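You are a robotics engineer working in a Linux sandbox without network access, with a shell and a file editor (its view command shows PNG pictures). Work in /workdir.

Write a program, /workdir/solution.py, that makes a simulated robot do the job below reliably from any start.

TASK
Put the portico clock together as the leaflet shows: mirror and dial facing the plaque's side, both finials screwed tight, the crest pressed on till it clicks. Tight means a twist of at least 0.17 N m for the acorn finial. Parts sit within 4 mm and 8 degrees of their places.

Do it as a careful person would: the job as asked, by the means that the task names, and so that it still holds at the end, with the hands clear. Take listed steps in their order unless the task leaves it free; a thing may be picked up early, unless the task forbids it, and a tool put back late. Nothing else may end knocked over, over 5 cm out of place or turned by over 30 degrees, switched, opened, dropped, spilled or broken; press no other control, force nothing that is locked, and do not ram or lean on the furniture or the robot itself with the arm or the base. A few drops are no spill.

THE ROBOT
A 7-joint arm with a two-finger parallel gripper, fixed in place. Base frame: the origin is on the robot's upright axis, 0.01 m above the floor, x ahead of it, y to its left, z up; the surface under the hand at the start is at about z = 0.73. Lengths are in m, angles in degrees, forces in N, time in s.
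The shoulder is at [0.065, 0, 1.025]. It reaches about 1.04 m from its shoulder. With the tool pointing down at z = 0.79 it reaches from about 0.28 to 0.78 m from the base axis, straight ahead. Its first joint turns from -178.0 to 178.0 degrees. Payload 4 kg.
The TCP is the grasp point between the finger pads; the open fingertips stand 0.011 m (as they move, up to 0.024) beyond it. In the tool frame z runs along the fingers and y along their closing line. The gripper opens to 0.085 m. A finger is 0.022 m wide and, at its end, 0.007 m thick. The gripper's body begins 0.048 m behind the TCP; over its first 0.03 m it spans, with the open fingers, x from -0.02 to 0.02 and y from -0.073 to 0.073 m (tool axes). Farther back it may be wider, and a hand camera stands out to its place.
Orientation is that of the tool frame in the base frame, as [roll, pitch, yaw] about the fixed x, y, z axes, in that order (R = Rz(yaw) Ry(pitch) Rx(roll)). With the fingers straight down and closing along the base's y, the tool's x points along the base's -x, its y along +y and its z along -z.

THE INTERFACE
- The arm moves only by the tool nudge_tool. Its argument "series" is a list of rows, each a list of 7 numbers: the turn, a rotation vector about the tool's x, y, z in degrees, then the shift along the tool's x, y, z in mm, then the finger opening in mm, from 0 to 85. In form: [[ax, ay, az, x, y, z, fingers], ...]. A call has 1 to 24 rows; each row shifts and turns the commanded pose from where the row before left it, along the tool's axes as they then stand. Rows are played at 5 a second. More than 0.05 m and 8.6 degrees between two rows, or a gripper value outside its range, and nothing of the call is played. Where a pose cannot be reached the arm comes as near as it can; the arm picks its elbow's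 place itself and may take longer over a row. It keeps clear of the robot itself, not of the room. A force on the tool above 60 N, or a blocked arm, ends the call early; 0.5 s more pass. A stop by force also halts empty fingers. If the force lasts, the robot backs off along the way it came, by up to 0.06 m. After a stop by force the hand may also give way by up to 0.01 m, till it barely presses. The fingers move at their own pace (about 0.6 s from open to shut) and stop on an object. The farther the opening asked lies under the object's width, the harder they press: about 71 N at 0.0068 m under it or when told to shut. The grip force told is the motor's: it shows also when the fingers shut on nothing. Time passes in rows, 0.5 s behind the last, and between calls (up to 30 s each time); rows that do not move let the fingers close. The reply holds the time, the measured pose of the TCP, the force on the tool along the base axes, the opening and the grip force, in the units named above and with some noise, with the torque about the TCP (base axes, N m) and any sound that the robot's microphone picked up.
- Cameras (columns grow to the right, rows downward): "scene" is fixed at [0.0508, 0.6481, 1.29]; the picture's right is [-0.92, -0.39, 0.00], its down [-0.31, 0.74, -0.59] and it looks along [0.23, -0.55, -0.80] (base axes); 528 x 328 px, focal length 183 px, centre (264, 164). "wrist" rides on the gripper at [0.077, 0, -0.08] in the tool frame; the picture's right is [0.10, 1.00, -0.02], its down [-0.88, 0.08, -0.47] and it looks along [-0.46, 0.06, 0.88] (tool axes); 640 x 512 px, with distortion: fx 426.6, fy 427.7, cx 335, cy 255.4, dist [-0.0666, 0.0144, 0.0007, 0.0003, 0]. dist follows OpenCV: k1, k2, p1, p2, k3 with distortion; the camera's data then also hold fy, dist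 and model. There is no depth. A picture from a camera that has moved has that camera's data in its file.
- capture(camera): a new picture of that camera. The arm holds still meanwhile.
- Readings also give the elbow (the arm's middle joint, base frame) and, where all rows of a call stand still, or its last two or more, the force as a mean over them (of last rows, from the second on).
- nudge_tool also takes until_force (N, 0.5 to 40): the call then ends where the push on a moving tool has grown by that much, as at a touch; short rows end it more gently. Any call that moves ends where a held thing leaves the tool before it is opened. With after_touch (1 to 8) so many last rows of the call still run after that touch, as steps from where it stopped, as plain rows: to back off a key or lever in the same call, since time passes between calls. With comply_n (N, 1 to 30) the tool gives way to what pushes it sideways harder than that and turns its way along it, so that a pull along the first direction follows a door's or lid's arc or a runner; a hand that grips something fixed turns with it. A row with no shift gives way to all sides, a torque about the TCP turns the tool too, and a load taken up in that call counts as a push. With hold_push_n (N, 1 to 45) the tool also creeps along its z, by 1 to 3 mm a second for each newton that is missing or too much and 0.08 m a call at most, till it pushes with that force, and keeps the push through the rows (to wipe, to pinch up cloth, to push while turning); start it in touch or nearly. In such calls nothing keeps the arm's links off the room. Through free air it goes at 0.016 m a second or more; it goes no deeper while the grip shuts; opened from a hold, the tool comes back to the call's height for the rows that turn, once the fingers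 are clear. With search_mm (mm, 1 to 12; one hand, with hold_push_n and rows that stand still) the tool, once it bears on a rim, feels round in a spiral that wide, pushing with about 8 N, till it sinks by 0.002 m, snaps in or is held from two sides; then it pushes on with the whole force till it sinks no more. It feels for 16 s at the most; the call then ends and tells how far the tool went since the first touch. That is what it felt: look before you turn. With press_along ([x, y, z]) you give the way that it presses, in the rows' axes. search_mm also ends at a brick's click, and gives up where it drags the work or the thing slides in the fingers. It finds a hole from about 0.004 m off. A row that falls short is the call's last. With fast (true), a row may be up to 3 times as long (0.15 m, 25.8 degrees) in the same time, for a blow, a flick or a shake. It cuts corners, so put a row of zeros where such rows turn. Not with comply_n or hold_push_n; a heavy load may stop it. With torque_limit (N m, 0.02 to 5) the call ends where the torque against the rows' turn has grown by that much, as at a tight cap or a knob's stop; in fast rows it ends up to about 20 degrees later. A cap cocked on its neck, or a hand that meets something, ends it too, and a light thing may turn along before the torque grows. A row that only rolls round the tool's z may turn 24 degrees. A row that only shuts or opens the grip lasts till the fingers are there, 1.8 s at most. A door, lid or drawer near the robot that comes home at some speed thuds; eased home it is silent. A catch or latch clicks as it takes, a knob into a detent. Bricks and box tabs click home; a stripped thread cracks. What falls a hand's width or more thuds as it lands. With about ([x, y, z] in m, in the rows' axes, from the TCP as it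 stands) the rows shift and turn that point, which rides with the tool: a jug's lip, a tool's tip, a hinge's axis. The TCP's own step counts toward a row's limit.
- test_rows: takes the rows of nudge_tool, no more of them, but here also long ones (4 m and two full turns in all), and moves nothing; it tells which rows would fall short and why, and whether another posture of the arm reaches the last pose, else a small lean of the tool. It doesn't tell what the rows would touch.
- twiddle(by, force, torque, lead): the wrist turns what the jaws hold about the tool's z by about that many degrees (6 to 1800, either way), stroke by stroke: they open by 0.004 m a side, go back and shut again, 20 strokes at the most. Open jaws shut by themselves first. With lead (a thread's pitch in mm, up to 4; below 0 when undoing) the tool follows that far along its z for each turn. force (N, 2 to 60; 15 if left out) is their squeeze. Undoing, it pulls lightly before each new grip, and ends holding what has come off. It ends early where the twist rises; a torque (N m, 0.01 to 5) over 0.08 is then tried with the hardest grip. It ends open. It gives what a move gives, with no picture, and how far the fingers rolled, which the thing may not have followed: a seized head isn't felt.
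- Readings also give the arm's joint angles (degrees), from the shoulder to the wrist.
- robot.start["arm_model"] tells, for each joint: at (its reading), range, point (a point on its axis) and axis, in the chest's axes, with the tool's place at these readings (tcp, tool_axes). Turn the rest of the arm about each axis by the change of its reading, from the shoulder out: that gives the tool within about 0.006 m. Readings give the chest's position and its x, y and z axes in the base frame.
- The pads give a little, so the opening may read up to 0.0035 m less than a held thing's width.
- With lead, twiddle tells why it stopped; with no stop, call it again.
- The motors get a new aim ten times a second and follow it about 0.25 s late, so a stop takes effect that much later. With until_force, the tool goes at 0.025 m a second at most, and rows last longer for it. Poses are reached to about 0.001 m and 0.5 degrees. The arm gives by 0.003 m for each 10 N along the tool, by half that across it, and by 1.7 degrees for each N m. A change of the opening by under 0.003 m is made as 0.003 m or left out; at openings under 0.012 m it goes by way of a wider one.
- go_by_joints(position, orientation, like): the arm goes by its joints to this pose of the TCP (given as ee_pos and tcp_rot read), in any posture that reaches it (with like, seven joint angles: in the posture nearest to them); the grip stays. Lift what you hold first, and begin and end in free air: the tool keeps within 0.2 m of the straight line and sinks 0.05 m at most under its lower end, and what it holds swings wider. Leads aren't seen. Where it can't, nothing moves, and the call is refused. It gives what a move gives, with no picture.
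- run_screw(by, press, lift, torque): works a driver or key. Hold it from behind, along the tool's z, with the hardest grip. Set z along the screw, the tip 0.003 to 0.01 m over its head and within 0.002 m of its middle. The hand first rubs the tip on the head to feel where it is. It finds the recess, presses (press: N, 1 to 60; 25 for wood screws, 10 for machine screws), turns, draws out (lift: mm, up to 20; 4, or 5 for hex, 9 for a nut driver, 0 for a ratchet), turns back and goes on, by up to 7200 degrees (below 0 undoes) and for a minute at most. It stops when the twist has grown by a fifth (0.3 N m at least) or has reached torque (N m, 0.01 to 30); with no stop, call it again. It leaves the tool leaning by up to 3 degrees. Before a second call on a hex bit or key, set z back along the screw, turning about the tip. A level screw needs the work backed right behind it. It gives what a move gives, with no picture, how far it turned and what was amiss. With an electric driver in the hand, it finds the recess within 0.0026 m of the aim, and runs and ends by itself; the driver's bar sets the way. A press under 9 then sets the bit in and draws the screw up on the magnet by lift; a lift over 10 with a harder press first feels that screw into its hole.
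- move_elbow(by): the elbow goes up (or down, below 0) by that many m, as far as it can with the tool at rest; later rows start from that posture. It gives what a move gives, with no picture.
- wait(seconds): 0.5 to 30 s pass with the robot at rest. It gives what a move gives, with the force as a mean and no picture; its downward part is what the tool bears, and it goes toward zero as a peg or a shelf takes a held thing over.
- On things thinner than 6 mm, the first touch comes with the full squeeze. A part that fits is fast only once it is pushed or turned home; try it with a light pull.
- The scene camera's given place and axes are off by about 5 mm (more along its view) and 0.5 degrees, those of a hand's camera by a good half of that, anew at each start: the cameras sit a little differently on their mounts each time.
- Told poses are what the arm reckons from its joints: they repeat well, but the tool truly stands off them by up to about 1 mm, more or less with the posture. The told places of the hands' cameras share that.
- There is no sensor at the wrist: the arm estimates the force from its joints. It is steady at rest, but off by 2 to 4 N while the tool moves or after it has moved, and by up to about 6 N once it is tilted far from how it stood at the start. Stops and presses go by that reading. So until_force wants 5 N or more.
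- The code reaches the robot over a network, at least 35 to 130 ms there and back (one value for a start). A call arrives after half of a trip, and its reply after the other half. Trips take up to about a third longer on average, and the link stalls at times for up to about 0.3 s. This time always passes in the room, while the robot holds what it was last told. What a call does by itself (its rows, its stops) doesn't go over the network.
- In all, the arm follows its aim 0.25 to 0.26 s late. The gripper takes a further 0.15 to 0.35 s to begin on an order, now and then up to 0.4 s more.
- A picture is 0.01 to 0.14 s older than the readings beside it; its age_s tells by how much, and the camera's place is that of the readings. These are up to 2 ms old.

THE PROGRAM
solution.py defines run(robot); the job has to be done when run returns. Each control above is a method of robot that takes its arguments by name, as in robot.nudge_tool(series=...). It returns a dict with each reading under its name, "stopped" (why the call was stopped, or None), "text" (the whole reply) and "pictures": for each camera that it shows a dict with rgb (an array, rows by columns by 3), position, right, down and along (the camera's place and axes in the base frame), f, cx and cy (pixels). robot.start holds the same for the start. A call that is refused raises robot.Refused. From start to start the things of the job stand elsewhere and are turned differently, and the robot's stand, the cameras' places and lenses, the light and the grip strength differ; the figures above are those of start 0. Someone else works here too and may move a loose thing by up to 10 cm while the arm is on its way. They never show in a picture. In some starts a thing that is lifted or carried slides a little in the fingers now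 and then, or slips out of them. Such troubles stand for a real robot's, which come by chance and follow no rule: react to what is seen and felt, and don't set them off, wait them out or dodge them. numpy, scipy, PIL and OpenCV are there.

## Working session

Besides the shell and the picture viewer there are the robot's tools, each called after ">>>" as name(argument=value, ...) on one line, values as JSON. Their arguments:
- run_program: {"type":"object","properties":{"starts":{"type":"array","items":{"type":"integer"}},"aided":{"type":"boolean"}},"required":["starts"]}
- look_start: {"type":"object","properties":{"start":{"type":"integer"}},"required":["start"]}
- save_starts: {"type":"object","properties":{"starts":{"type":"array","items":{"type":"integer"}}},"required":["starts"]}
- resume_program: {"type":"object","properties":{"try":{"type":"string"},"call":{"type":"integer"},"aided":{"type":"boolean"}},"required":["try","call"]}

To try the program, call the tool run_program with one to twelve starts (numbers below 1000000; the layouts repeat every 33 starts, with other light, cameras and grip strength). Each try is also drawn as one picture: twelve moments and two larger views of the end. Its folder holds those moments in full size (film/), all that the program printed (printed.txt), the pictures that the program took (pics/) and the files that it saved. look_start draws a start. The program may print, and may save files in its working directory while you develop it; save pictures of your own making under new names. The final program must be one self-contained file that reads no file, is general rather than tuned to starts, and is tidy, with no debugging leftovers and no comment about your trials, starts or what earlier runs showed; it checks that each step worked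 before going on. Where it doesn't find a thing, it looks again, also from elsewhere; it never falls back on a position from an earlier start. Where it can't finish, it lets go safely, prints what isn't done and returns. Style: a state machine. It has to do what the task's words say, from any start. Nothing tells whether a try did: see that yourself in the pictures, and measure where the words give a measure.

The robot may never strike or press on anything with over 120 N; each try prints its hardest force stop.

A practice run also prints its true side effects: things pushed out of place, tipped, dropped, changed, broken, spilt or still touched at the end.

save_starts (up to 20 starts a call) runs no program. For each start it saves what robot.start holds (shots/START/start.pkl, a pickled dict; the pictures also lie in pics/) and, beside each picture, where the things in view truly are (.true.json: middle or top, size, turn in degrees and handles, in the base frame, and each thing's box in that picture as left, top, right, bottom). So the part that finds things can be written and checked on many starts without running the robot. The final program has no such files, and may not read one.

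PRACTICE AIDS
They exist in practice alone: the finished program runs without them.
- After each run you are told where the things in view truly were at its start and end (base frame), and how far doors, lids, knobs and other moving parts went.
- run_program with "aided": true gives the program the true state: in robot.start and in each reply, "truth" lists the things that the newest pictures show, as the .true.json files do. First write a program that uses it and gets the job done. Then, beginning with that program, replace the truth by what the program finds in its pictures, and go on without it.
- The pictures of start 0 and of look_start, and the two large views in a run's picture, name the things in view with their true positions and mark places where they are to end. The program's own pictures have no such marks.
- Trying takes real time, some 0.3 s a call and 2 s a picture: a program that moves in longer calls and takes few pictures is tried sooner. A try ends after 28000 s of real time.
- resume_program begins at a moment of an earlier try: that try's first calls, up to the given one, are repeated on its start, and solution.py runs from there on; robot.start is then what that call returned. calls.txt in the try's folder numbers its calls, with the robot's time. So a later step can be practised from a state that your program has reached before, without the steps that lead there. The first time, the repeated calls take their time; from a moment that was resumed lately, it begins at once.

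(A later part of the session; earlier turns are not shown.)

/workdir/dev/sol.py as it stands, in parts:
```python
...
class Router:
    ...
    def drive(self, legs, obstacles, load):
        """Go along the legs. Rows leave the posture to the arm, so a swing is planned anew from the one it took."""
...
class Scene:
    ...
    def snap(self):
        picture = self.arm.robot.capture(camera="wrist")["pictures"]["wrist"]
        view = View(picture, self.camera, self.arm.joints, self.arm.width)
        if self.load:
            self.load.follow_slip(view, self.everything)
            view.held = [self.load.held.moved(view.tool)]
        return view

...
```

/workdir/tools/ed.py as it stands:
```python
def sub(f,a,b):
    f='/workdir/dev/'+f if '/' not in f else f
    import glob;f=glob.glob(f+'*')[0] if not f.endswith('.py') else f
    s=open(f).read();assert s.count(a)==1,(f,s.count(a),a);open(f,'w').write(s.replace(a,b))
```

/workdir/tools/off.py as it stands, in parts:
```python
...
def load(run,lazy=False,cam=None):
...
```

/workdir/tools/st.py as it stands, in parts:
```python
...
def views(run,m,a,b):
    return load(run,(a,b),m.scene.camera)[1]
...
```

```bash
cd /workdir && cat dev/m12*.py dev/m50*.py
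```

```text
class Trouble(Exception):
    """A step went otherwise than planned."""


class Refusal(Trouble):
    """The robot didn't take an order, and nothing moved."""


class Obstruction(Trouble):
    """Something is in the hand's way."""


class Arm:
    """Moves in base coordinates, and the latest readings."""

    def __init__(self, robot):
        self.robot = robot
        self.kinematics = Kinematics(robot.start)
        self.opening = WIDE
        self.clicked = False  # whether a click was heard since the fingers were last set
        self.note(robot.start)
        self.aim = self.pose

    def note(self, reply):
        self.reply = reply
        self.joints = np.array(reply["joint angles"])
        self.flaw = self.kinematics.flaw(self.joints)
        self.pose = self.flaw @ pose(Rotation.from_euler("xyz", reply["tcp_rot"], degrees=True).as_matrix(),
                                     reply["ee_pos"])
        self.width, self.grip_force = reply["grip_width"], reply["grasp_force"]
        self.stop = reply.get("stopped") or ""
        self.moment = reply["moment"][2]
        self.clicked |= "click" in reply["text"] or "snap" in reply["text"]

    @property
    def holding(self):
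        return self.width > self.opening + 2.5 * MM

    def call(self, control, aim=None, **arguments):
        """Use a control that leaves the arm aiming at `aim`, or else at where it stands; tell whether it ran through."""
        told_aim = None if aim is None else inv(self.flaw) @ aim
        try:
            self.note(getattr(self.robot, control)(**arguments))
        except self.robot.Refused as refusal:
            raise Refusal(f"{control} was refused: {refusal}") from refusal
        cut_short = self.stop or "out of reach" in self.reply["text"]
        aim = self.pose if aim is None or cut_short else self.flaw @ told_aim
        self.aim = self.pose if gap(aim, self.pose)[0] > 3 * MM else aim
        if "left the tool" in self.stop:
            raise Trouble("the part slipped out of the fingers")
        return not cut_short

    def follow(self, path, step=45 * MM, rest=0, **options):
        """Move through the poses in straight lines; tell whether nothing stopped the arm."""
        poses = [self.aim]
        for goal in path:
            origin = poses[-1]
            distance, angle = gap(origin, goal)
            count = int(max(distance / step, angle / 8.4)) + 1
            poses += [blend(origin, goal, (i + 1) / count) for i in range(count)]
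        poses += poses[-1:] * rest
        while len(poses) > 1:
            steps = [inv(A) @ B for A, B in itertools.pairwise(poses[:25])]
            rows = [np.r_[rotvec(D[:3, :3]), D[:3, 3] / MM, self.opening / MM].round(4).tolist()
                    for D in steps]
            poses = poses[len(rows):]
            if not self.call("nudge_tool", poses[0], series=rows, **options):
                return False
        return True

    def move(self, path, **options):
        if not self.follow(path, **options):
            raise Obstruction(f"the arm stopped: {self.stop or 'out of reach'}")

    def push_down(self, force, rows=2, **options):
        """Creep downward till the tool bears on something with this force."""
        self.call("nudge_tool", series=[[0] * 6 + [self.opening / MM]] * rows, hold_push_n=force,
                  press_along=(-self.pose[2, :3]).tolist(), **options)

    def corrected(self, goal):
        """The aim that brings the measured pose, which lags a little, to the goal."""
        return goal @ inv(self.pose) @ self.aim

    def swing(self, T, joints):
        told = inv(self.flaw) @ T
        angles = Rotation.from_matrix(told[:3, :3]).as_euler("xyz", degrees=True)
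        self.call("go_by_joints", T, position=told[:3, 3].tolist(), orientation=angles.tolist(),
                  like=joints.tolist())
        if self.stop:
            raise Obstruction(f"the arm stopped: {self.stop}")

    def set_fingers(self, opening):
        self.opening, self.clicked = float(np.clip(opening, 0, WIDE)), False
        self.follow([], rest=2)

    def run_down(self, angle, torque, lead):
        """Screw on what is between the fingers; tell whether its twist rose to the torque."""
        self.call("twiddle", by=angle, torque=torque, lead=lead)
        self.opening = self.width
        if self.stop and "twist" not in self.stop:
            raise Trouble(f"the screwing stopped: {self.stop}")
        return bool(self.stop)


# ------------------------------------------------------------------------------------------------
# Free space and routes
# ------------------------------------------------------------------------------------------------
GOOD_MARGIN = 25 * MM


def thinned_cloud(points, cell):
    return points[np.unique(np.round(points / cell) @ [1, 1e3, 1e6], return_index=True)[1]]


class Obstacles:
    """A cloud of points to keep clear of, over the table top."""

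    FAR = 30 * MM

    def __init__(self, points, table, sparse=None):
        self.points, self.table = points, table
        self.sparse = thinned_cloud(points, 15 * MM) if sparse is None else sparse

    def tree(self):
        return cKDTree(self.points)

    @functools.lru_cache(32)
    def around(self, x, y, radius=0.22):
        """The same obstacles, cut down for quick tests of a hand that works at one place."""
        return Obstacles(self.points[norm(self.points[:, :2] - (x, y)) < radius], self.table, self.sparse)

    def plus(self, points):
        return Obstacles(np.r_[self.points, points], self.table)

    def hand_room(self, T, opening):
        """The distances from the fingertips and from the rest of the hand to the nearest point."""
        points = apply(inv(T), self.points)
        points = points[(abs(points - [0.023, 0, -0.074]) < np.array([0.084, 0.075, 0.099]) + self.FAR).all(1)]
        rooms = [block.distance(points).min(initial=self.FAR) for block in hand_shape(opening).solids]
        return min(rooms[:4]), min(rooms[4:])

    def hand_height(self, T, opening):
        """The heights of the fingertips and of the rest of the hand over the table."""
        up = T[2, :3]
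        lows = [np.minimum(s.low * up, s.high * up).sum() + T[2, 3] - self.table for s in hand_shape(opening).solids]
        return min(lows[:4]), min(lows[4:])

    def load_room(self, points):
        nearest = self.tree.query(points, distance_upper_bound=self.FAR)[0].min()
        return min(self.FAR, nearest)

    def arm_room(self, T, elbow, wrist):
        room = self.FAR
        for a, b in ((apply(T, [0, 0, -0.17]), wrist), (wrist, elbow)):
            t = np.clip((self.sparse - a) @ (b - a) / norm(b - a) ** 2, 0, 1)
            nearest = norm(self.sparse - a - np.outer(t, b - a)).min()
            room = min(room, min(nearest, a[2] - self.table, b[2] - self.table) - 50 * MM)
        return room


class Router:
    """Plans and drives collision-free moves: up, across by the joints, and down."""

    def __init__(self, arm):
        self.arm, self.kinematics = arm, arm.kinematics

    def continued(self, T, joints, slack=0):
        """The posture for T that follows on from `joints` without a flip of the wrist, or None."""
        for q in sorted(self.kinematics.postures(T, slack), key=lambda q: abs(q - joints)[4:6].sum()):
            if slack:
                return joints + wrap(q - joints)
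            if abs(q[4] + q[6] - joints[4] - joints[6]) < 60 and abs(q[4] - joints[4]) < 80:
                return q
        return None

    def line(self, A, B, joints, slack=0):
        """Poses and postures along the straight line from A to B, or None if out of reach."""
        distance, angle = gap(A, B)
        count, stations = int(max(distance / (15 * MM), angle / 6)) + 1, []
        for i in range(count + 1):
            T = blend(A, B, i / count)
            joints = self.continued(T, joints, slack)
            if joints is None:
                return None
            stations.append((T, joints))
        return stations

    def arc(self, start, end):
        """Poses and postures along the even turn of all joints between two stations."""
        (A, qa), (B, qb) = start, end
        slips = [inv(self.kinematics.forward(q)[0]) @ T for T, q in (start, end)]
        count = int(max(abs(qb - qa) / [1.2, 1.5, 4, 2.5, 4, 3, 4])) + 1
        return [(self.kinematics.forward(qa + t * (qb - qa))[0] @ blend(*slips, t), qa + t * (qb - qa))
                for t in np.linspace(0, 1, count + 1)]

    def rises(self, T, joints, height, slacks):
        """Ways from T up to a height: straight, drawn in toward the shoulder, or veering aside."""
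        lift = height - T[2, 3]
        if lift < MM:
            yield [(T, joints)]
            return
        inward = -unit((T[:3, 3] - self.kinematics.hand * T[:3, 2] - self.kinematics.shoulder) * [1, 1, 0])
        drifts = [share * inward for share in (0, 0.2, 0.4, 0.7, 1.1, -0.3)] + [-T[:3, 2] * [1, 1, 0]]
        drifts += [0.2 * inward + share * np.cross(UP, inward) for share in (-0.4, 0.4)]
        for slack, drift in itertools.product(slacks, drifts):
            top = shifted(T, lift * (UP + drift))
            stations = self.line(blend(T, top, min(1, 0.02 / lift)), top, joints, slack)
            if stations:
                yield [(T, joints)] + stations

    def arm_room(self, station, obstacles):
        return obstacles.arm_room(station[0], *self.kinematics.forward(station[1])[1:])

    def room(self, station, obstacles, load):
        T, opening = station[0], self.arm.opening
        room = min(*obstacles.hand_room(T, opening), *obstacles.hand_height(T, opening), self.arm_room(station, obstacles))
        if load is not None:
            points = apply(T, load)
            room = min(room, obstacles.load_room(points), points[:, 2].min() - obstacles.table)
        return room

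    def margin(self, stations, ends, obstacles, load, least):
        """The room that a way keeps, counted up near the `ends`, where it has to be tight; 0 if under `least`."""
        margin = GOOD_MARGIN
        for station in stations[len(stations) // 2:] + stations[:len(stations) // 2]:
            room = self.room(station, obstacles, load)
            gains = [(room - min(0.7 * tight, tight - MM)) * 0.25 / (gap(T, station[0])[0] + 1e-4) for T, tight in ends]
            margin = min(margin, max(room, *gains))
            if margin < least:
                return 0
        return margin

    def plan(self, goal, obstacles, load=None, posture=None, least=3 * MM):
        """The legs (up, across, down) of the lowest way with a good margin, or else of the roomiest; or None."""
        here, joints, best = self.arm.aim, self.arm.joints, None
        postures = [posture] if posture is not None else sorted(
            self.kinematics.postures(goal), key=lambda q: abs(q - joints).max() + abs(q[4]))

        def roomiest(ways):
            found = 0, None
            for way in ways:
                margin = self.margin(way, ends, obstacles, load, max(least, found[0] + MM))
                found = (margin, way) if margin else found
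                if margin >= GOOD_MARGIN - MM:
                    break
            return found

        for q, extra in itertools.product(postures, (-1, 0, 0.04, 0.08, 0.13, 0.18, 0.24, 0.31, 0.38)):
            ends = [(end[0], self.room(end, obstacles, load)) for end in ((here, joints), (goal, q))]
            height = max(here[2, 3], goal[2, 3]) + extra
            last, down = roomiest(self.rises(goal, q, height, (0,)))
            first, up = roomiest(self.rises(here, joints, height, (0, 21)) if down else ())
            middle, across = roomiest([self.arc(up[-1], down[-1])] if up else ())
            if across:
                best, least = (up, across, down[::-1]), min(first, middle, last) + 2 * MM
                if least > GOOD_MARGIN:
                    break
        log("route margin", round(least / MM - 2)) if least < GOOD_MARGIN and best else None  #DEV
        return best

    def drive(self, legs, obstacles, load):
        """Go along the legs. Rows leave the posture to the arm, so a swing is planned anew from the one it took."""
        arm, (up, across, down), step = self.arm, legs, (45 if load is None else 28) * MM
        posture, (goal, last_posture) = down[0][1], down[-1]

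        def follow(path):
            reached = arm.follow(path, step)
            if arm.stop:
                raise Obstruction(f"the arm stopped: {arm.stop}")
            return gap(arm.aim, path[-1])[0] < (5 if reached else 2) * MM

        flips = min(abs(q[5]) for _, q in across) < 15 and abs(posture - across[0][1])[4] > 30
        arrived = follow([up[-1][0]] + ([] if flips else self.thinned([T for T, _ in across], step)))
        if flips or not arrived or abs(arm.joints - posture).max() > 35:
            for _ in range(3):
                legs = self.plan(goal, obstacles, load, last_posture)
                if legs is None:
                    raise Obstruction("no clear way leads on")
                up, _, down = legs
                if len(up) == 1:
                    break
                follow([up[-1][0]])
            self.swing(*down[0], step)
        if len(down) > 1:
            arm.move([goal], step=step)

    def swing(self, T, posture, step):
        """Go by the joints, in stages that end with the wrist bent. A stage that is refused is halved."""
        arm = self.arm
        _, *stations, end = self.arc((arm.aim, arm.joints), (T, posture))
        stations = [(station, q) for station, q in stations if abs(q[5]) > 8] + [end]
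        count = len(stations)
        while count:
            count = min(count, max(1, sum(abs(q - arm.joints)[:6].max() < 55 for _, q in stations)))
            try:
                arm.swing(*stations[count - 1])
                del stations[:count]
                count = len(stations)
            except Refusal:
                count //= 2
        if stations:
            arm.move(self.thinned([arm.aim] + [station for station, _ in stations], step), step=step)

    @staticmethod
    def thinned(poses, step):
        """As few of the poses as give rows of at most one step."""
        kept = [poses[0]]
        for T, following in itertools.pairwise(poses[1:]):
            distance, angle = gap(kept[-1], following)
            if distance > step - MM or angle > 8.3:
                kept.append(T)
        return kept[1:] + poses[-1:]
```

```bash
cd /workdir && cat dev/m10*.py && grep -n "would meet" runs/02*/log.txt | cut -c1-220 | awk -F: '{c[$1]++} END {for (k in c) print k, c[k]}'
```

```text
# ------------------------------------------------------------------------------------------------
# Arm
# ------------------------------------------------------------------------------------------------
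class Kinematics:
    """The arm as shoulder, elbow and wrist: close enough to choose postures and foresee paths."""

    AXES = ((2, 1), (1, 1), (2, -1), (1, 1), (2, -1), (1, 1), (2, -1))
    MIN_BEND = 20

    def __init__(self, start):
        model = start["arm_model"]
        points = np.array(model["point"]) + start["chest position"]
        self.shoulder = np.array([points[0, 0], points[0, 1], points[1, 2]])
        self.upper = norm(points[3] - points[1])
        self.fore = norm(points[5] - points[3])
        self.hand = norm(np.add(model["tcp"], start["chest position"]) - points[5])
        self.low, self.high = np.array(model["range"]).T + [[6], [-6]]
        self.low[3] = self.MIN_BEND
        self.flange = np.eye(3)
        self.offsets = np.zeros(7)  # how far the joints truly stand from their readings
        twist = self.forward(model["at"])[0][:3, :3].T @ np.array(model["tool_axes"]).T
        self.flange = rot(UP, 90 * round(bearing(twist[:, 0]) / 90))

    @classmethod
    def joint(cls, index, angle):
        axis, sign = cls.AXES[index]
        c, s = math.cos(math.radians(angle)), math.sin(math.radians(sign * angle))
        return np.array([[c, -s, 0], [s, c, 0], [0, 0, 1]] if axis == 2 else
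                        [[c, 0, s], [0, 1, 0], [-s, 0, c]])

    def forward(self, q):
        """Tool pose, elbow and wrist at these joint angles."""
        R = self.joint(0, q[0]) @ self.joint(1, q[1])
        elbow = self.shoulder + self.upper * R[:, 2]
        R = R @ self.joint(2, q[2]) @ self.joint(3, q[3])
        wrist = elbow + self.fore * R[:, 2]
        R = R @ self.joint(4, q[4]) @ self.joint(5, q[5]) @ self.joint(6, q[6])
        return pose(R @ self.flange, wrist + self.hand * R[:, 2]), elbow, wrist

    def flaw(self, q):
        """The small motion from the tool's told pose to its true one."""
        return self.forward(q + self.offsets)[0] @ inv(self.forward(q)[0])

    def postures(self, T, slack=0):
        """The joint angles, elbow up, that put the tool at T; `slack` widens the joints' ranges."""
        w = T[:3, 3] - self.hand * T[:3, 2] - self.shoulder
        out, reach = math.hypot(w[0], w[1]), math.hypot(*w)
        cosine = (reach ** 2 - self.upper ** 2 - self.fore ** 2) / (2 * self.upper * self.fore)
        if abs(cosine) > 1 + slack / 200 or out < 0.2 - slack / 200:
            return []
        bend = math.acos(np.clip(cosine, -1, 1))
        lean = math.atan2(out, w[2]) - math.asin(self.fore * math.sin(bend) / reach)
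        R = (self.joint(0, bearing(w)) @ self.joint(1, math.degrees(lean + bend))).T
        R = R @ T[:3, :3] @ self.flange.T
        found = []
        for side in (1, -1):
            q5, q6 = -bearing(side * R[:, 2]), side * math.degrees(math.acos(min(R[2, 2], 1)))
            q7 = -bearing((self.joint(4, q5) @ self.joint(5, q6)).T @ R[:, 0])
            q = np.array([bearing(w), math.degrees(lean), 0, math.degrees(bend), q5, q6, q7])
            if (q > self.low - slack).all() and (q < self.high + slack).all():
                found.append(q)
        return sorted(found, key=lambda q: abs(q[4]))

    def strain(self, q):
        """A cost for postures near the joints' ends, with a wrung wrist or a low elbow."""
        spare = np.minimum(q - self.low, self.high - q)
        wrung = abs(q[4]) / 120 + 0.6 * (q[5] < 0)
        return np.maximum(1 - spare / 20, 0).sum() + wrung + max(q[1] - 70, 0) / 20

    def outreach(self, points):
        return norm((points - self.shoulder)[..., :2])


runs/025_start162/log.txt 31
```

```bash
cd /workdir && cat dev/devlog.py dev/devrun.py; cat S.sh Z.sh
```

```text
"""development wrapper: logs calls and keeps the pictures"""
import pickle,time,numpy as np
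import os
T0=time.time();F=None;LIMIT=int(open('/workdir/limit.txt').read())
def log(*a):
    global F
    if F is None: F=open('log.txt','w')
    print(*a,file=F,flush=True)
class Logged:
    def __init__(s,robot): s.r=robot;s.start=robot.start;s.Refused=robot.Refused;s.n=0;s.last=robot.start;s.truth=robot.start.get('truth');s.vf=open('views.pk','wb');s.npic=0;s.drop=None
    def __getattr__(s,name):
        def f(**k):
            if s.n>1300 or time.time()-T0>LIMIT or os.path.exists('/workdir/STOP'): log('GUARD');raise RuntimeError('dev guard: too long')
            if s.drop is not None and name=='nudge_tool':
                if s.drop<len(k['series']):
                    j=s.drop;s.drop=None;rows=[list(r) for r in k['series'][:j+3]];o=rows[0][6]
                    for r in rows[j:]: r[6]=min(85,o+19)
                    log('DROPPED');f(series=rows+[[0]*6+[rows[-1][6]]]);r=dict(f(series=[[0]*6+[o]]*2));r['stopped']='the held thing left the tool';return r
                s.drop-=len(k['series'])
            try: r=getattr(s.r,name)(**k)
            except s.Refused as e: log('  REFUSED',name,e); raise
            s.n+=1
            if 'truth' in r: s.truth=r['truth']
            if name=='capture':
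                pickle.dump((s.n,{a:b for a,b in r['pictures'][k['camera']].items() if a!='rgb'},{a:b for a,b in s.last.items() if a not in('pictures','truth')},r.get('truth')),s.vf);s.vf.flush()
                log(f'  #{s.n} capture v{s.npic}');s.npic+=1
            elif 'ee_pos' in r:
                s.last=r
                skip=('time_s','ee_pos','tcp_rot','contact_force','moment','grip_width','grasp_force','joint angles','elbow','joints allow','chest','mean force')
                extra=' | '.join(l for l in r['text'].split('\n') if not l.startswith(skip))
                o={a:(np.round(b,2).tolist()) for a,b in k.items() if a not in('series','position','orientation','like')}
                log(f"  #{s.n} {name[:5]}{len(k.get('series',[])) or ''} {o or ''} t{r['time_s']}/{time.time()-T0:.0f} p{r['ee_pos']} F{r.get('mean force',r['contact_force'])} M{r['moment'][2]} w{r['grip_width']*1000:.1f}/{r['grasp_force']:.0f} q{np.round(r['joint angles']).astype(int).tolist()} {extra}".replace(', ',','))
            return r
        return f
def show(E):
    from scipy.spatial.transform import Rotation
    return str(np.r_[E[:3,3]*1e3,Rotation.from_matrix(E[:3,:3]).as_rotvec(degrees=True)].round(1).tolist()).replace(' ','')

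ROBOT=[None]
NAMES={'clock plinth':'plinth','round column base':'base','alabaster column':'column','square capital':'capital','clock bridge':'bridge','clock mirror':'mirror','blue urn':'urn','clock drum':'drum','acorn finial':'finial','pine cone crest':'crest'}
def compare(thing):
    """log believed middle minus true centre"""
    import sol
    if thing is None or not ROBOT[0].truth: return
    m=thing.placed(sol.SHAPES[thing.kind].middle-(thing.kind=='plinth')*np.array([0,0,.00285]))
    c=[t for t in ROBOT[0].truth if NAMES.get(t['name'])==thing.kind]
    if c:
        t=min(c,key=lambda t:np.linalg.norm(m-t['centre']))
        log('   truth',thing.kind,((m-t['centre'])*1e3).round(1).tolist(),'tilt',round(sol.angle_between(thing.pose[:3,2],sol.UP),1),t['tilt'],'yaw',round(sol.bearing(thing.pose[:3,0]),1),t['yaw'],{k:v for k,v in t.items() if k not in('name','centre','size','yaw','tilt','box','foot_top_z')} or '')
def final(truth):
    pickle.dump(truth,open('final.pk','wb'))

def yaws(m):
    import sol
    r=ROBOT[0]
    if not r.truth or not os.path.exists('/workdir/YAWS'): return
    r.capture(camera='wrist');p=m.arm.pose[:3,3]
    f=min([t for t in r.truth if t['name']=='acorn finial'],key=lambda t:np.linalg.norm(p-t['centre']),default={'yaw':None})
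    log('yaws',round(sol.bearing(m.arm.pose[:3,0])),f['yaw'],[t['yaw'] for t in r.truth if t['name'] in('clock bridge','clock plinth')],m.arm.moment)
from sol import *
import resource,devlog,pickle,os,traceback,time,sol
from devlog import *
def save(m,state,n):
    r,rep=m.arm.robot,m.arm.reply;m.arm.robot=None;m.arm.reply={k:v for k,v in rep.items() if k not in('pictures','truth')}
    pickle.dump((m,state.name),open(f'st_{n:04d}.pk','wb'));m.arm.robot=r
def run(robot):
    cv2.setNumThreads(1)
    try:
        import signal
        def alarm(*a): raise RuntimeError('dev alarm')
        signal.signal(signal.SIGALRM,alarm);signal.alarm(LIMIT+300)
    except Exception as e: log('no alarm',e)
    DROPS=os.path.exists('/workdir/DROPS') and open('/workdir/DROPS').read().split();dropped=[];rng=np.random.default_rng()
    robot=Logged(robot);ROBOT[0]=robot
    sol.print=lambda *a:log('PRINT',*a) if not str(a[0]).split(':')[0].isupper() else None
    if robot.start['time_s']>0:
        name,n,*rest=open('/workdir/resume.txt').read().split();robot.n=int(n)
        m,state=pickle.load(open(f'/workdir/runs/{name}/st_{int(n):04d}.pk','rb'));m.arm.robot=robot;robot.last=m.arm.reply;state=State[state]
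        if rest:
            exec(open(rest[0]).read(),{**globals(),'m':m,'arm':m.arm,'scene':m.scene,'robot':robot});return
    else: m,state=Assembly(robot),State.SURVEY
    try:
        for _ in range(600):
            if state is State.DONE or time.time()-T0>LIMIT: break
            robot.drop=None
            if DROPS and state is State.CARRY and len(dropped)<int(DROPS[1]) and m.transfer.thing.kind not in dropped and rng.uniform()<float(DROPS[0])*(1+(m.transfer.thing.kind in('urn','mirror','bridge','drum','crest'))):
                try: n=int(norm((m.arm.pose-m.goal(0))[:3,3])/.028)+8
                except Exception: n=10
                robot.drop=int(rng.integers(0,n));dropped.append(m.transfer.thing.kind)
            save(m,state,robot.n);log(f'== {state.name} @{robot.n} cpu{time.process_time():.0f} rss{resource.getrusage(0).ru_maxrss//1024}');state=m.advance(state)
        if robot.truth: robot.r.capture and final(robot.r.capture(camera='scene')['truth'])
    except Exception: log(traceback.format_exc());print(traceback.format_exc()[-300:])
    log('END',len(m.todo),'left; calls',robot.n,'sim',robot.last['time_s'],'real',round(time.time()-T0),'cpu',round(time.process_time()),'rss',resource.getrusage(0).ru_maxrss//1024)
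    print(len(m.todo),'left')
#!/bin/bash
# short story of a run
for r in "$@"; do echo "--- $r"; grep -E '^(==|PLAN|TROUBLE|BLOCKED|STUCK|GONE|DROPPED|END|PRINT|GUARD|missing|inspect|found at|Traceback|[A-Za-z]*Error)|REFUSED|heard' /workdir/runs/$r/log.txt | awk '/^==/{at=$3;next} /REFUSED/{if(at!=ra)printf " R%s",at; ra=at; next} /^PLAN/{k=$2 $3 $4; if(k!=last){printf "%s", " " $2 ((index($3,$2)&&$4=="True,")?"":"<" $3 $5 ">")}; last=k; next} /heard/{printf " [%s%s]", $1, substr($0,index($0,"heard")+6,6);next} /^BLOCKED/{printf " B";next} /^STUCK/{printf " S%s",$3;next} /^found at/{printf " F";next} /^inspect/{printf " I%s",$3;next} {last="";print "\n  " at, substr($0,1,110)}' | tr -d "'(" | grep -v '^$' | head -40; done
#!/bin/bash
# compact log between two calls: z, force, j7 only
awk -v a=$2 -v b=$3 '/^== /{n=substr($3,2)+0} n>=a&&n<=b' runs/$1/log.txt | sed -E "s/ p\[[^]]*,([0-9.]+)\]/ z\1/; s/q\[[^]]*,(-?[0-9]+)\]/j\1/; s/ t([0-9]+)[0-9.]*\/[0-9]+/ t\1/; s/'press_along': \[[^]]*\],?//; s/; the commanded pose is now the measured one//; s/'hold_push_n'/push/; s/'torque_limit'/tl/; s/'until_force'/uf/; s/ cpu.*//" | grep -v capture | cut -c1-${4:-200}
```

```bash
cd /workdir && grep -n "would meet" runs/025_start162/log.txt | cut -c1-420 | head -6; ./S.sh 025_start162
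```

```text
592:  #321 nudge13  t727.0/1254 p[-0.1732,0.524,0.8357] F[-0.9,-0.9,2.3] M-0.1 w37.9/0 q[108,76,-67,52,80,111,-25] out of reach,approached as far as the arm can: row 12 (row 12: the arm would meet the robot's body; short by 0.008 m and 7.0 degrees)
598:  #322 nudge2  t728.1/1255 p[-0.1734,0.5233,0.8349] F[-1.8,0.2,1.3] M-0.08 w37.9/0 q[108,76,-67,52,80,111,-26] out of reach,approached as far as the arm can: row 1 (row 1: the arm would meet the robot's body; short by 0.024 m and 8.0 degrees)
608:  #328 nudge11  t745.1/1268 p[-0.1712,0.5248,0.8358] F[-2.1,0.2,1.7] M-0.08 w37.9/0 q[108,72,-60,53,73,106,-26] out of reach,approached as far as the arm can: row 10 (row 10: the arm would meet the robot's body; short by 0.007 m and 7.0 degrees)
614:  #329 nudge2  t746.2/1269 p[-0.1708,0.5242,0.8348] F[-2.8,0.5,1.3] M-0.13 w37.9/0 q[108,72,-60,53,73,106,-26] out of reach,approached as far as the arm can: row 1 (row 1: the arm would meet the robot's body; short by 0.02 m and 7.0 degrees)
624:  #335 nudge11  t762.4/1281 p[-0.1712,0.5256,0.8359] F[-1.5,-1.1,1.4] M0.06 w37.9/0 q[108,72,-60,52,72,106,-26] out of reach,approached as far as the arm can: row 10 (row 10: the arm would meet the robot's body; short by 0.007 m and 7.0 degrees)
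630:  #336 nudge2  t763.5/1282 p[-0.171,0.5245,0.8351] F[-0.1,0.2,1.3] M0.06 w37.9/0 q[108,73,-60,52,72,106,-25] out of reach,approached as far as the arm can: row 1 (row 1: the arm would meet the robot's body; short by 0.02 m and 7.0 degrees)
--- 025_start162
  @0 missing [] holders 2
 urn mirror base B S128.9 S114.7
  @121 TROUBLE INSERT the base didnt come to its seat
 B F base R@146 S128.7 S113.8
  @160 TROUBLE INSERT the base didnt come to its seat
 B F column capital S23.6 S23.6 bridge finial<finial,102,> R@318
  @318 TROUBLE CHOOSE the arm stopped: out of reach
 finial<finial,102,> R@323
  @323 TROUBLE CHOOSE the arm stopped: out of reach
 finial<finial,102,> R@330
  @330 TROUBLE CHOOSE the arm stopped: out of reach
 finial<finial,102,> R@337
  @337 TROUBLE CHOOSE the arm stopped: out of reach
 finial<finial,102,> R@344
  @344 TROUBLE CHOOSE the arm stopped: out of reach
  @351 missing [] holders 3
 finial<finial,102,> finial B finial<finial,102,> R@443
  @443 TROUBLE CHOOSE the arm stopped: out of reach
 finial<finial,102,> R@450
  @450 TROUBLE CHOOSE the arm stopped: out of reach
 finial<finial,102,> R@457
  @457 TROUBLE CHOOSE the arm stopped: out of reach
 finial<finial,102,> R@464
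  @464 TROUBLE CHOOSE the arm stopped: out of reach
 finial<finial,102,> R@471
  @471 TROUBLE CHOOSE the arm stopped: out of reach
  @478 missing [] holders 3
 finial<finial,102,> R@525 R@537 finial R@546
  @546 TROUBLE CHOOSE the arm stopped: out of reach
 finial R@553
  @553 TROUBLE CHOOSE the arm stopped: out of reach
 finial R@560
  @560 TROUBLE CHOOSE the arm stopped: out of reach
 finial R@567
  @567 TROUBLE CHOOSE the arm stopped: out of reach
 finial R@574
  @574 TROUBLE CHOOSE the arm stopped: out of reach
  @581 missing [] holders 3
 finial B drum crest<crest,83,> crest [#735 snap]
  @739 PRINT The clock is put together.
```

```bash
cd /workdir && cat dev/m52*.py dev/m62*.py
```

```text
# ------------------------------------------------------------------------------------------------
# Choosing grasps
# ------------------------------------------------------------------------------------------------
@dataclass(frozen=True)
class Hold:
    """Two opposite patches of a part that the pads can press on (mm)."""

    width: float
    heights: tuple
    half_breadth: float = 2
    turns: tuple = None  # of the closing line about the part's axis; None for any
    aims: tuple = None  # (across, height) of good places for the pads; None for the middle
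    cost: float = 0
    on_ledge: bool = False  # whether the fingertips have to stay above the patches' lower edge


ACROSS, ALONG = (0, 180), (90, 270)
HOLDS = {
    "plinth": [Hold(20.6, (31, 43.8), turns=tuple(range(15, 360, 30)), on_ledge=True)],
    "mirror": [Hold(6, (0, 108), 40, ACROSS, ((0, 94), (24, 94), (-24, 94))),
               Hold(80, (0, 108), 3, ALONG, ((0, 96),), cost=4)],
    "urn": [Hold(26.6, (32, 42))],
    "base": [Hold(35.5, (0, 9))],
    "column": [Hold(23.6, (0, 80), aims=((0, 66), (0, 72), (0, 48)))],
    "capital": [Hold(33, (7.5, 16), 16, ACROSS + ALONG)],
    "bridge": [Hold(24.6, (13, 27), 16, ACROSS, on_ledge=True),
               Hold(32.8, (13, 27), 12, ALONG, cost=0.3, on_ledge=True),
               Hold(56, (0, 13), 40, ACROSS, cost=1)],
    "finial": [Hold(23.6, (0, 13)), Hold(23.6, (2.5, 13), on_ledge=True)],
    "drum": [Hold(35.5, (30, 90), 20, ACROSS, ((0, 72),)), Hold(18.4, (95, 107), cost=2, on_ledge=True),
             Hold(75.5, (52, 62), 17, ALONG, cost=3)],
    "crest": [Hold(22.8, (22, 32))],
}
TIP_CLEARANCE = 1.5 * MM
LIFT = 30 * MM
HOVER = 14 * MM


@dataclass(eq=False)
class Grasp:
    """The tool's pose in a part's frame, and the part's width there."""

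    pose: np.ndarray
    width: float


def pad_place(thing, hold, aim, lean, floors):
    """The tool's pose on a hold that closes along y, backed off the floors, and its cost."""
    R = rot(EY, 180 + lean)
    reach = finger_reach(hold.width * thing.scale * MM)
    tip = np.array([aim[0], 0, aim[1]]) * thing.scale * MM + 10 * MM * R[:, 2]
    for up, level in floors * 2:
        tip = tip + up * max(0, level + TIP_CLEARANCE - tip @ up + 11 * MM * abs(R[:, 0] @ up))
    x, z = np.meshgrid(np.arange(-hold.half_breadth, hold.half_breadth + 1), np.arange(*hold.heights) + 0.5)
    patch = (np.c_[x.ravel(), 0 * x.ravel(), z.ravel()] * thing.scale * MM - tip) @ R
    covered = patch[(abs(patch[:, 0]) < 10.5 * MM) & (patch[:, 2] < -0.5 * MM) & (patch[:, 2] > -36 * MM)]
    if len(covered) < 14:
        return None, math.inf
    return pose(R, tip - reach * R[:, 2]), hold.cost + 25 / len(covered) + abs(aim[0]) / 30


@functools.lru_cache(64)
def grasp_families(thing, up_after, max_tilt):
    """Grasps, with their cost, in groups that differ only by a turn about the part's axis."""
    up_now, up_after = thing.pose[2, :3], np.array(up_after)
    families = []
    for hold in HOLDS[thing.kind]:
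        turns = hold.turns or range(0, 360, 15)
        leaning = [up for up in (up_now, up_after) if abs(up[2]) < 0.95]
        if hold.turns is None and leaning:
            turns = [bearing(leaning[0]), bearing(leaning[0]) + 180]
        groups = [turns] if thing.kind in ROUND and not leaning else [[turn] for turn in turns]
        for group in groups:
            spin = rot(UP, group[0])
            floors = [(unit(up @ spin * [1, 0, 1]), (thing.shape.hull @ up).min() * thing.scale)
                      for up in (up_now, up_after)]
            if max(abs(up @ spin[:, 1]) for up in (up_now, up_after)) > 0.5:
                continue
            if hold.on_ledge:
                floors.append((UP, hold.heights[0] * thing.scale * MM))
            for aim, lean in itertools.product(hold.aims or [(0, np.mean(hold.heights))], range(-180, 180, 5)):
                T, cost = pad_place(thing, hold, aim, lean, floors)
                if T is None:
                    continue
                tilts = [angle_between(-spin @ T[:3, 2], up) for up in (up_now, up_after)]
                if tilts[0] < 80 and tilts[1] < max_tilt:
                    grasps = tuple(Grasp(pose(rot(UP, turn)) @ T, hold.width * thing.scale * MM) for turn in group)
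                    families.append((cost + sum(tilts) / 90 + (np.array(tilts) ** 2).sum() / 60 ** 2, grasps))
    return sorted(families, key=lambda family: family[0])


@dataclass(eq=False)
class Visit:
    """How the open hand comes to a pose at a part, or leaves it."""

    pose: np.ndarray
    standoff: np.ndarray
    posture: np.ndarray
    opening: float
    cost: float


@dataclass(eq=False)
class Transfer:
    """A way to take a thing and bring it to a target pose."""

    thing: Thing
    grasp: Grasp
    pick: Visit
    place: Visit
    cost: float
    step: Step = None  # the step of the leaflet that it does, if any
    depth: float = 0  # how far the part may have to go down a rod or into a socket

    @property
    def target(self):
        return self.place.pose @ inv(self.grasp.pose)

    def undone(self):
        """The transfer that takes the thing back to where it came from."""
        grasp = Grasp(inv(self.thing.pose) @ self.pick.pose, self.grasp.width)
        return replace(self, grasp=grasp, place=self.pick, step=None, depth=LIFT - HOVER)


class GraspPlanner:
    def __init__(self, router):
        self.router, self.kinematics, self.strain = router, router.kinematics, router.kinematics.strain
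        self.shunned = []  # tool poses that turned out hard to get to

    def visit(self, T, width, lift, obstacles, budget):
        """The best way to be at T, coming or going open and moving up by `lift` shut; or None."""
        postures = [q for q in self.kinematics.postures(T) if self.strain(q) < budget]
        tips, body = obstacles.hand_height(T, width)
        if not postures or tips < 0.5 * MM or body < 4 * MM:
            return None
        q = min(postures, key=self.strain)
        effort = self.strain(q) + 1.5 * sum(np.less(gap(T, other), (30 * MM, 20)).all() for other in self.shunned)

        def way_out(shift):
            way = self.router.line(T, shifted(T, shift), q)
            return way if way and min(self.router.arm_room(way[end], obstacles) for end in (0, -1)) > 10 * MM else None

        def crowding(poses, opening, limit):
            worst = 0
            for station in poses:
                tips, body = obstacles.hand_room(station, opening)
                room = min(tips, body - 1.5 * MM)
                worst = max(worst, math.inf if room < 0.8 * MM else 5 * MM / min(room, 12 * MM) - 5 / 12)
                if worst >= limit:
                    return math.inf
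            return worst

        if not way_out(lift * UP):
            return None
        budget -= effort
        carried = crowding([shifted(T, h * UP) for h in np.arange(0, lift, 12 * MM)], width, budget)
        best = None
        for spare, away in itertools.product((7, 4, 2.5), (-T[:3, 2], UP)) if carried < budget else ():
            opening = min(width + 2 * spare * MM, WIDE)
            snug = 8 * MM / max(opening - width, 0.1 * MM) - 4 / 7
            way = way_out(50 * MM * away) if snug + carried < budget else None
            if way:
                cost = snug + max(carried, crowding([station for station, _ in way], opening, budget - snug))
                if cost < budget:
                    best, budget = Visit(T, *way[-1], opening, cost + effort), cost - 0.05
        return best

    def best_visit(self, options, lift, obstacles, budget):
        """The cheapest of the visits to (tool pose, grasp) options."""
        best = None, None
        for T, grasp in sorted(options, key=lambda o: min(map(self.strain, self.kinematics.postures(o[0])), default=9)):
            visit = self.visit(T, grasp.width, lift, obstacles, budget)
            if visit:
                best, budget = (visit, grasp), visit.cost - 0.05
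        return best

    @functools.lru_cache(2000)
    def pick(self, thing, grasps, obstacles, limit):
        return self.best_visit([(thing.pose @ g.pose, g) for g in grasps], LIFT, obstacles.around(*thing.middle[:2]), limit)

    def place(self, grasp, targets, obstacles, drop, limit):
        return self.best_visit([(T @ grasp.pose, grasp) for T in targets], drop, obstacles.around(*targets[0][:2, 3]), limit)[0]

    def transfer(self, thing, targets, obstacles, drop, limit, max_tilt=92):
        """The cheapest transfer to one of the targets, which differ by turns about the vertical."""
        best, budget = None, math.inf
        for cost, grasps in grasp_families(thing, tuple(targets[0][2, :3].round(4)), max_tilt):
            if cost >= budget:
                break
            pick, grasp = self.pick(thing, grasps, obstacles, limit)
            place = pick and self.place(grasp, targets, obstacles, drop, min(limit, budget - cost - pick.cost))
            if place:
                best = Transfer(thing, grasp, pick, place, cost + pick.cost + place.cost)
                budget = best.cost - 0.15
        return best

    def push(self, thing, shift, obstacles, budget):
        """The cheapest way to shift a thing with the nearly shut fingertips, or None."""
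        crowded, best = obstacles.plus(thing.cloud), None
        ahead, aside, _ = ((thing.cloud - thing.middle) @ rot(UP, bearing(shift))).T
        behind = thing.middle + (ahead[abs(aside) < 16 * MM].min() - 18 * MM) * unit(shift)
        for (lean, toward), roll in itertools.product(
                [(0, 0), *itertools.product((20, 40), range(0, 360, 45))], range(0, 360, 90)):
            R = hand_axes(bearing(shift), lean, roll, toward)
            T = pose(R, behind - finger_reach(0) * R[:, 2])
            T = shifted(T, (thing.bottom + 3 * MM - obstacles.table - obstacles.hand_height(T, 0)[0]) * UP)
            roomy = all(min(obstacles.hand_room(shifted(T, by), 8 * MM)) > MM for by in np.linspace(0, shift, 8))
            visit = roomy and self.visit(T, 0, 0, crowded, budget - lean / 40)
            if visit and self.router.line(T, shifted(T, shift), visit.posture):
                budget = visit.cost + lean / 40
                best = Transfer(thing, Grasp(inv(thing.pose) @ T, 0), visit, replace(visit, pose=shifted(T, shift)), budget)
        return best


# ------------------------------------------------------------------------------------------------
# The part in the hand
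# ------------------------------------------------------------------------------------------------
class Load:
    """A gripped part. `held` is how it sits in the tool's frame, `seen` how it appears to the camera there."""

    def __init__(self, thing, grasp, view, others):
        closing = view.tool[:3, 1]
        squaring = np.cross(thing.pose[:3, :3] @ grasp.pose[:3, 1], closing)
        thing = varied(thing, [0, 0, 0, *squaring, 0])
        thing = thing.at(shifted(thing.pose, -(inv(view.tool) @ thing.pose @ grasp.pose)[1, 3] * closing))
        fitted, _ = refit(thing, view, others, MM)
        log("load planar", ((fitted.middle - thing.middle) @ view.tool[:3, :3] / MM).round(1), round(_, 2))  #DEV
        self.edge_on = grasp.width < 10 * MM  # the camera then can't tell a shift from a swing
        seen, self.support = self.sighted(fitted, view, others)
        thing, seen = (thing, thing) if self.edge_on else (fitted, seen)
        self.held, self.seen = thing.moved(inv(view.tool)), seen.moved(inv(view.tool))

    @staticmethod
    def sighted(guess, view, others):
        return fit(guess, [view], others, [2 * MM, 0.5 * MM, 2 * MM, 0, 0.1, 0, 0], 8, view.tool[:3, :3])

    def follow_slip(self, view, others):
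        """Take up how the part has sunk or swung in the fingers since it was gripped."""
        before = self.seen.moved(view.tool)
        now, support = before, 0
        for drop in np.arange(0, 13, 3) * MM:
            sunk, better = fit(before.moved(pose(None, -drop * UP)), [view], others, [0, 0, 3 * MM, 0, 0, 0, 0])
            if better > support + 0.04:
                now, support = sunk, better
        swings = [varied(now, [0, 0, 0, 0, turn, 0, 0], view.tool[:3, :3]) for turn in (0, -0.15, 0.15)]
        swung, better = max((self.sighted(guess, view, others) for guess in swings), key=lambda fitted: fitted[1])
        log("slip", round((now.middle - before.middle)[2] / MM, 1), round(support, 2), "|", show(pose(swung.pose[:3, :3] @ before.pose[:3, :3].T, swung.middle - before.middle)), round(better, 2), "was", round(self.support, 2))  #DEV
        if self.edge_on:
            now, support = now if support > 0.8 * self.support else before, max(support, better)
        elif better > support + 0.08:
            now, support = swung, better
        self.support = support
        if norm(now.cloud - before.cloud).max() > MM:
            slip = inv(view.tool) @ now.pose @ inv(self.seen.pose)
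            self.held, self.seen = self.held.moved(slip), self.seen.moved(slip)
```

```bash
cd /workdir && sed -n 580,600p runs/025_start162/log.txt | cut -c1-330; grep -h REFUSED runs/02[45]*/log.txt | sed -E 's/[0-9.]+/N/g' | cut -c1-200 | sort | uniq -c | sort -rn | head
```

```text
   truth finial [-0.5, 1.1, 0.5] tilt 102.4 102 yaw 16.9 -73.0 
== SET_DOWN @314 cpu165 rss332
  #315 nudge6 {'until_force': 8} t712.4/1240 p[-0.1131,0.5695,0.7678] F[-1.4,1.3,1.5] M-0.06 w24.4/74 q[104,52,-4,81,6,41,-4] 
  #316 nudge12 {'until_force': 5} t715.4/1243 p[-0.1133,0.5699,0.7629] F[-1.8,0.1,1.3] M-0.04 w24.4/74 q[104,52,-4,81,6,40,-4] stopped in row 12: the force on the tool changed by as much as was asked; the commanded pose now lies on the row's line,as far along as the tool got
seated at 0.2
== RELEASE @316 cpu165 rss332
  #317 nudge2  t716.8/1244 p[-0.1133,0.5699,0.7628] F[-1.79,0.16,0.9] M-0.04 w37.9/0 q[104,52,-4,81,6,40,-4] 
  #318 nudge4  t718.1/1245 p[-0.1111,0.5634,0.8128] F[-2.2,1.1,0.6] M-0.12 w37.9/0 q[104,47,-5,81,6,45,-4] 
== CHOOSE @318 cpu165 rss332
PLAN finial ('finial', False, 102, 24, [3.9, 47.0, 43.0, 0.9, 0.3])
  #319 nudge5  t721.1/1250 p[-0.1323,0.5441,0.8683] F[-3.3,-0.6,0.4] M-0.04 w37.9/0 q[110,45,2,72,-2,63,-32] 
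  #320 capture v84
  #321 nudge13  t727.0/1254 p[-0.1732,0.524,0.8357] F[-0.9,-0.9,2.3] M-0.1 w37.9/0 q[108,76,-67,52,80,111,-25] out of reach,approached as far as the arm can: row 12 (row 12: the arm would meet the robot's body; short by 0.008 m and 7.0 degrees)
  REFUSED go_by_joints it found no way there; nothing moved
  REFUSED go_by_joints it found no way there; nothing moved
  REFUSED go_by_joints it found no way there; nothing moved
  REFUSED go_by_joints it found no way there; nothing moved
  REFUSED go_by_joints it found no way there; nothing moved
  #322 nudge2  t728.1/1255 p[-0.1734,0.5233,0.8349] F[-1.8,0.2,1.3] M-0.08 w37.9/0 q[108,76,-67,52,80,111,-26] out of reach,approached as far as the arm can: row 1 (row 1: the arm would meet the robot's body; short by 0.024 m and 8.0 degrees)
TROUBLE CHOOSE the arm stopped: out of reach
== RECOVER @322 cpu166 rss332
    152   REFUSED go_by_joints it found no way there; nothing moved
      1   REFUSED nudge_tool the rows must be a list of N to N entries
      1   REFUSED nudge_tool N is not a number from N to N
```

```bash
cd /workdir && python3 - <<'E'
import re,glob,numpy as np
Q=[]
for f in glob.glob('runs/0[12]*/log.txt'):
    for l in open(f):
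        m=re.search(r' q\[([-0-9,]+)\]',l)
        if m:
            q=list(map(int,m.group(1).split(',')))
            if len(q)==7: Q.append(q+[('would meet' in l)])
Q=np.array(Q);print(len(Q))
for a in range(-180,180,30):
    s=(Q[:,6]>=a)&(Q[:,6]<a+30)&(Q[:,7]==0)
    print(a,s.sum(),Q[s,5].max(),Q[s,5].min())
import pickle
s=pickle.load(open('shots/0/start.pkl','rb'));print(s['arm_model']['range'])
E
```

```text
17265
-180 187 117 -48
-150 680 108 -3
-120 1132 106 -10
-90 2259 118 -46
-60 1779 114 -69
-30 2787 117 -87
0 2865 115 -90
30 2261 115 -100
60 2037 118 -46
90 658 108 -8
120 571 100 15
150 18 92 19
[[-175.0, 175.0], [-126.0, 126.0], [-175.0, 175.0], [2.0, 145.0], [-175.0, 175.0], [-117.0, 117.0], [-175.0, 175.0]]
```

```bash
cd /workdir && cat > tools/e1.py <<'E'
from ed import sub
sub('m60','if abs(q[4]) < 80 and q[5] > 15]:','if abs(q[4]) < 80 and 15 < q[5] < 100]:')
sub('m60','''            if legs:
                self.router.drive(legs, obstacles, self.burden)
                views.append(self.snap())
        return views
''','''            if legs and self.come_near(legs, obstacles):
                views.append(self.snap())
        return views

    def come_near(self, legs, obstacles):
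        """Go along the legs as far as the arm reaches; tell whether that is near their end."""
        try:
            self.router.drive(legs, obstacles, self.burden)
        except Obstruction:
            if self.arm.stop:
                raise
        return np.less(gap(self.arm.pose, legs[-1][-1][0]), (30 * MM, 12)).all()
''')
E
cd tools && python3 e1.py; cd .. && ./Z.sh 025_start162 104 130 170
```

```text
== CHECK @104
clock 0.7 [0.2,0.2,0.0,0.0,0.0,-0.0]
glimpse [-2.3,-0.2,0.0,0.0,0.0,-0.0] 0.72
   truth mirror [0.0, 0.4, -1.4] tilt 0.0 0 yaw 134.3 134.0 
== CHOOSE @105
PLAN base ('base', True, 0, 36, [5.4, 40.0, 40.0, 0.3, 2.4])
  #106 nudge6  t241 z0.9288 F[-1.6,0.2,0.5] M-0.01 w19.9/0 j-87 
  #107 nudge2  t242 z0.8647 F[-2.5,0.7,1.9] M-0.17 w19.9/0 j-87 
  #109 nudge14  t246 z0.8209 F[-1.0,-2.1,1.2] M-0.01 w19.9/0 j-62 
   truth base [-0.2, 0.4, -0.4] tilt 0.0 0 yaw 175.7 75.0 
== CHOOSE @110
PLAN base ('base', True, 0, 36, [5.6, 40.0, 40.0, 0.5, 2.4])
== PICK @110
  #111 nudge15  t263 z0.8606 F[-2.4,-1.4,0.8] M0.24 w50.8/0 j42 
  #112 nudge2  t264 z0.8006 F[-0.3,-2.0,2.7] M-0.23 w50.8/0 j38 
standoff [ 0.1  0.2 -0.1] 0.86
  #114 nudge9 {uf: 10} t267 z0.7683 F[-0.6,-1.7,2.2] M0.02 w50.8/0 j36 
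  #115 nudge4 {uf: 8} t268 z0.7628 F[-2.2,-1.7,2.7] M-0.04 w50.8/0 j36 
  #116 nudge2  t270 z0.7631 F[-2.21,-2.11,3.17] M-0.05 w35.2/69 j36 
load planar [-0.1 -0.2 -0.1] 0.7
grip 36.4 35.2 68.6 [-0.2,-0.1,-0.7,0.1,-0.1,0.0] 0.75
   truth base [-1.2, 0.3, -0.1] tilt 0.1 1 yaw 171.5 72.0 
== LIFT @117
  #118 nudge7 {uf: 20} t272 z0.793 F[-1.5,-2.9,0.5] M0.2 w35.2/68 j37 
== CARRY @118
  #119 nudge14  t276 z0.9868 F[-1.5,-1.0,-0.4] M-0.11 w35.2/68 j78 
  #120 nudge2  t277 z0.9471 F[-1.9,0.4,0.7] M-0.03 w35.2/68 j74 
slip -0.0 0.7 | [-0.1,0.1,0.0,-0.0,-0.0,0.0] 0.7 was 0.75
   truth base [-1.2, -0.3, 0.9] tilt 0.1 1 yaw -150.6 109.0 
clock 0.61 [-0.3,-0.3,0.0,0.0,0.0,0.3]
   truth plinth [0.9, 0.5, -0.5] tilt 0.0 0 yaw 134.6 134.0 
== INSERT @121
  #122 nudge4 {uf: 8} t279 z0.9416 F[-2.4,-0.7,1.2] M0.1 w35.2/68 j74 
  #123 nudge3 {uf: 8} t280 z0.936 F[0.2,-1.3,0.8] M0.08 w35.2/68 j73 
  #124 nudge9 {uf: 6} t282 z0.9281 F[-0.9,-1.2,1.2] M-0.05 w35.2/68 j72 stopped in row 9: the force on the tool changed by as much as was asked; the commanded pose now li
BLOCKED at -4.9 aside 1.2
  #125 nudge24 {uf: 10} t284 z0.9234 F[-1.1,-0.6,1.4] M-0.08 w35.2/68 j71 stopped in row 4: the force on the tool changed by as much as was asked; the commanded pose now 
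STUCK at 128.9
  #126 nudge8 {push: 12,} t286 z0.9092 F[-3.8,-2.27,5.06] M-0.03 w35.2/68 j70 
STUCK at 114.7
  #127 nudge8 {push: 12,'search_mm': 2} t298 z0.8289 F[-4.11,-1.55,2.53] M0.01 w35.2/68 j63 
seated at 34.4
TROUBLE INSERT the base didn't come to its seat
== RECOVER @127
  #128 nudge2  t299 z0.8288 F[-3.62,-1.29,1.66] M0.03 w35.2/67 j63 
== LIFT @128
  #129 nudge24 {uf: 20} t305 z0.944 F[-1.3,-0.6,1.7] M-0.15 w35.2/68 j74 
  #130 nudge1 {uf: 20} t306 z0.9484 F[-2.5,0.5,1.3] M-0.23 w35.2/68 j74 
== CARRY @130
  #131 nudge2  t307 z0.9461 F[-2.1,-0.2,1.5] M-0.06 w35.2/68 j74 
slip 0.0 0.7 | [-0.1,0.1,0.0,0.0,0.2,0.0] 0.71 was 0.7
   truth base [-1.6, 0.4, 0.9] tilt 0.2 1 yaw -150.7 109.0 
clock 0.62 [0.0,0.2,-0.0,0.0,0.0,-0.1]
   truth plinth [0.8, 0.4, -0.5] tilt 0.0 0 yaw 134.5 134.0 
```

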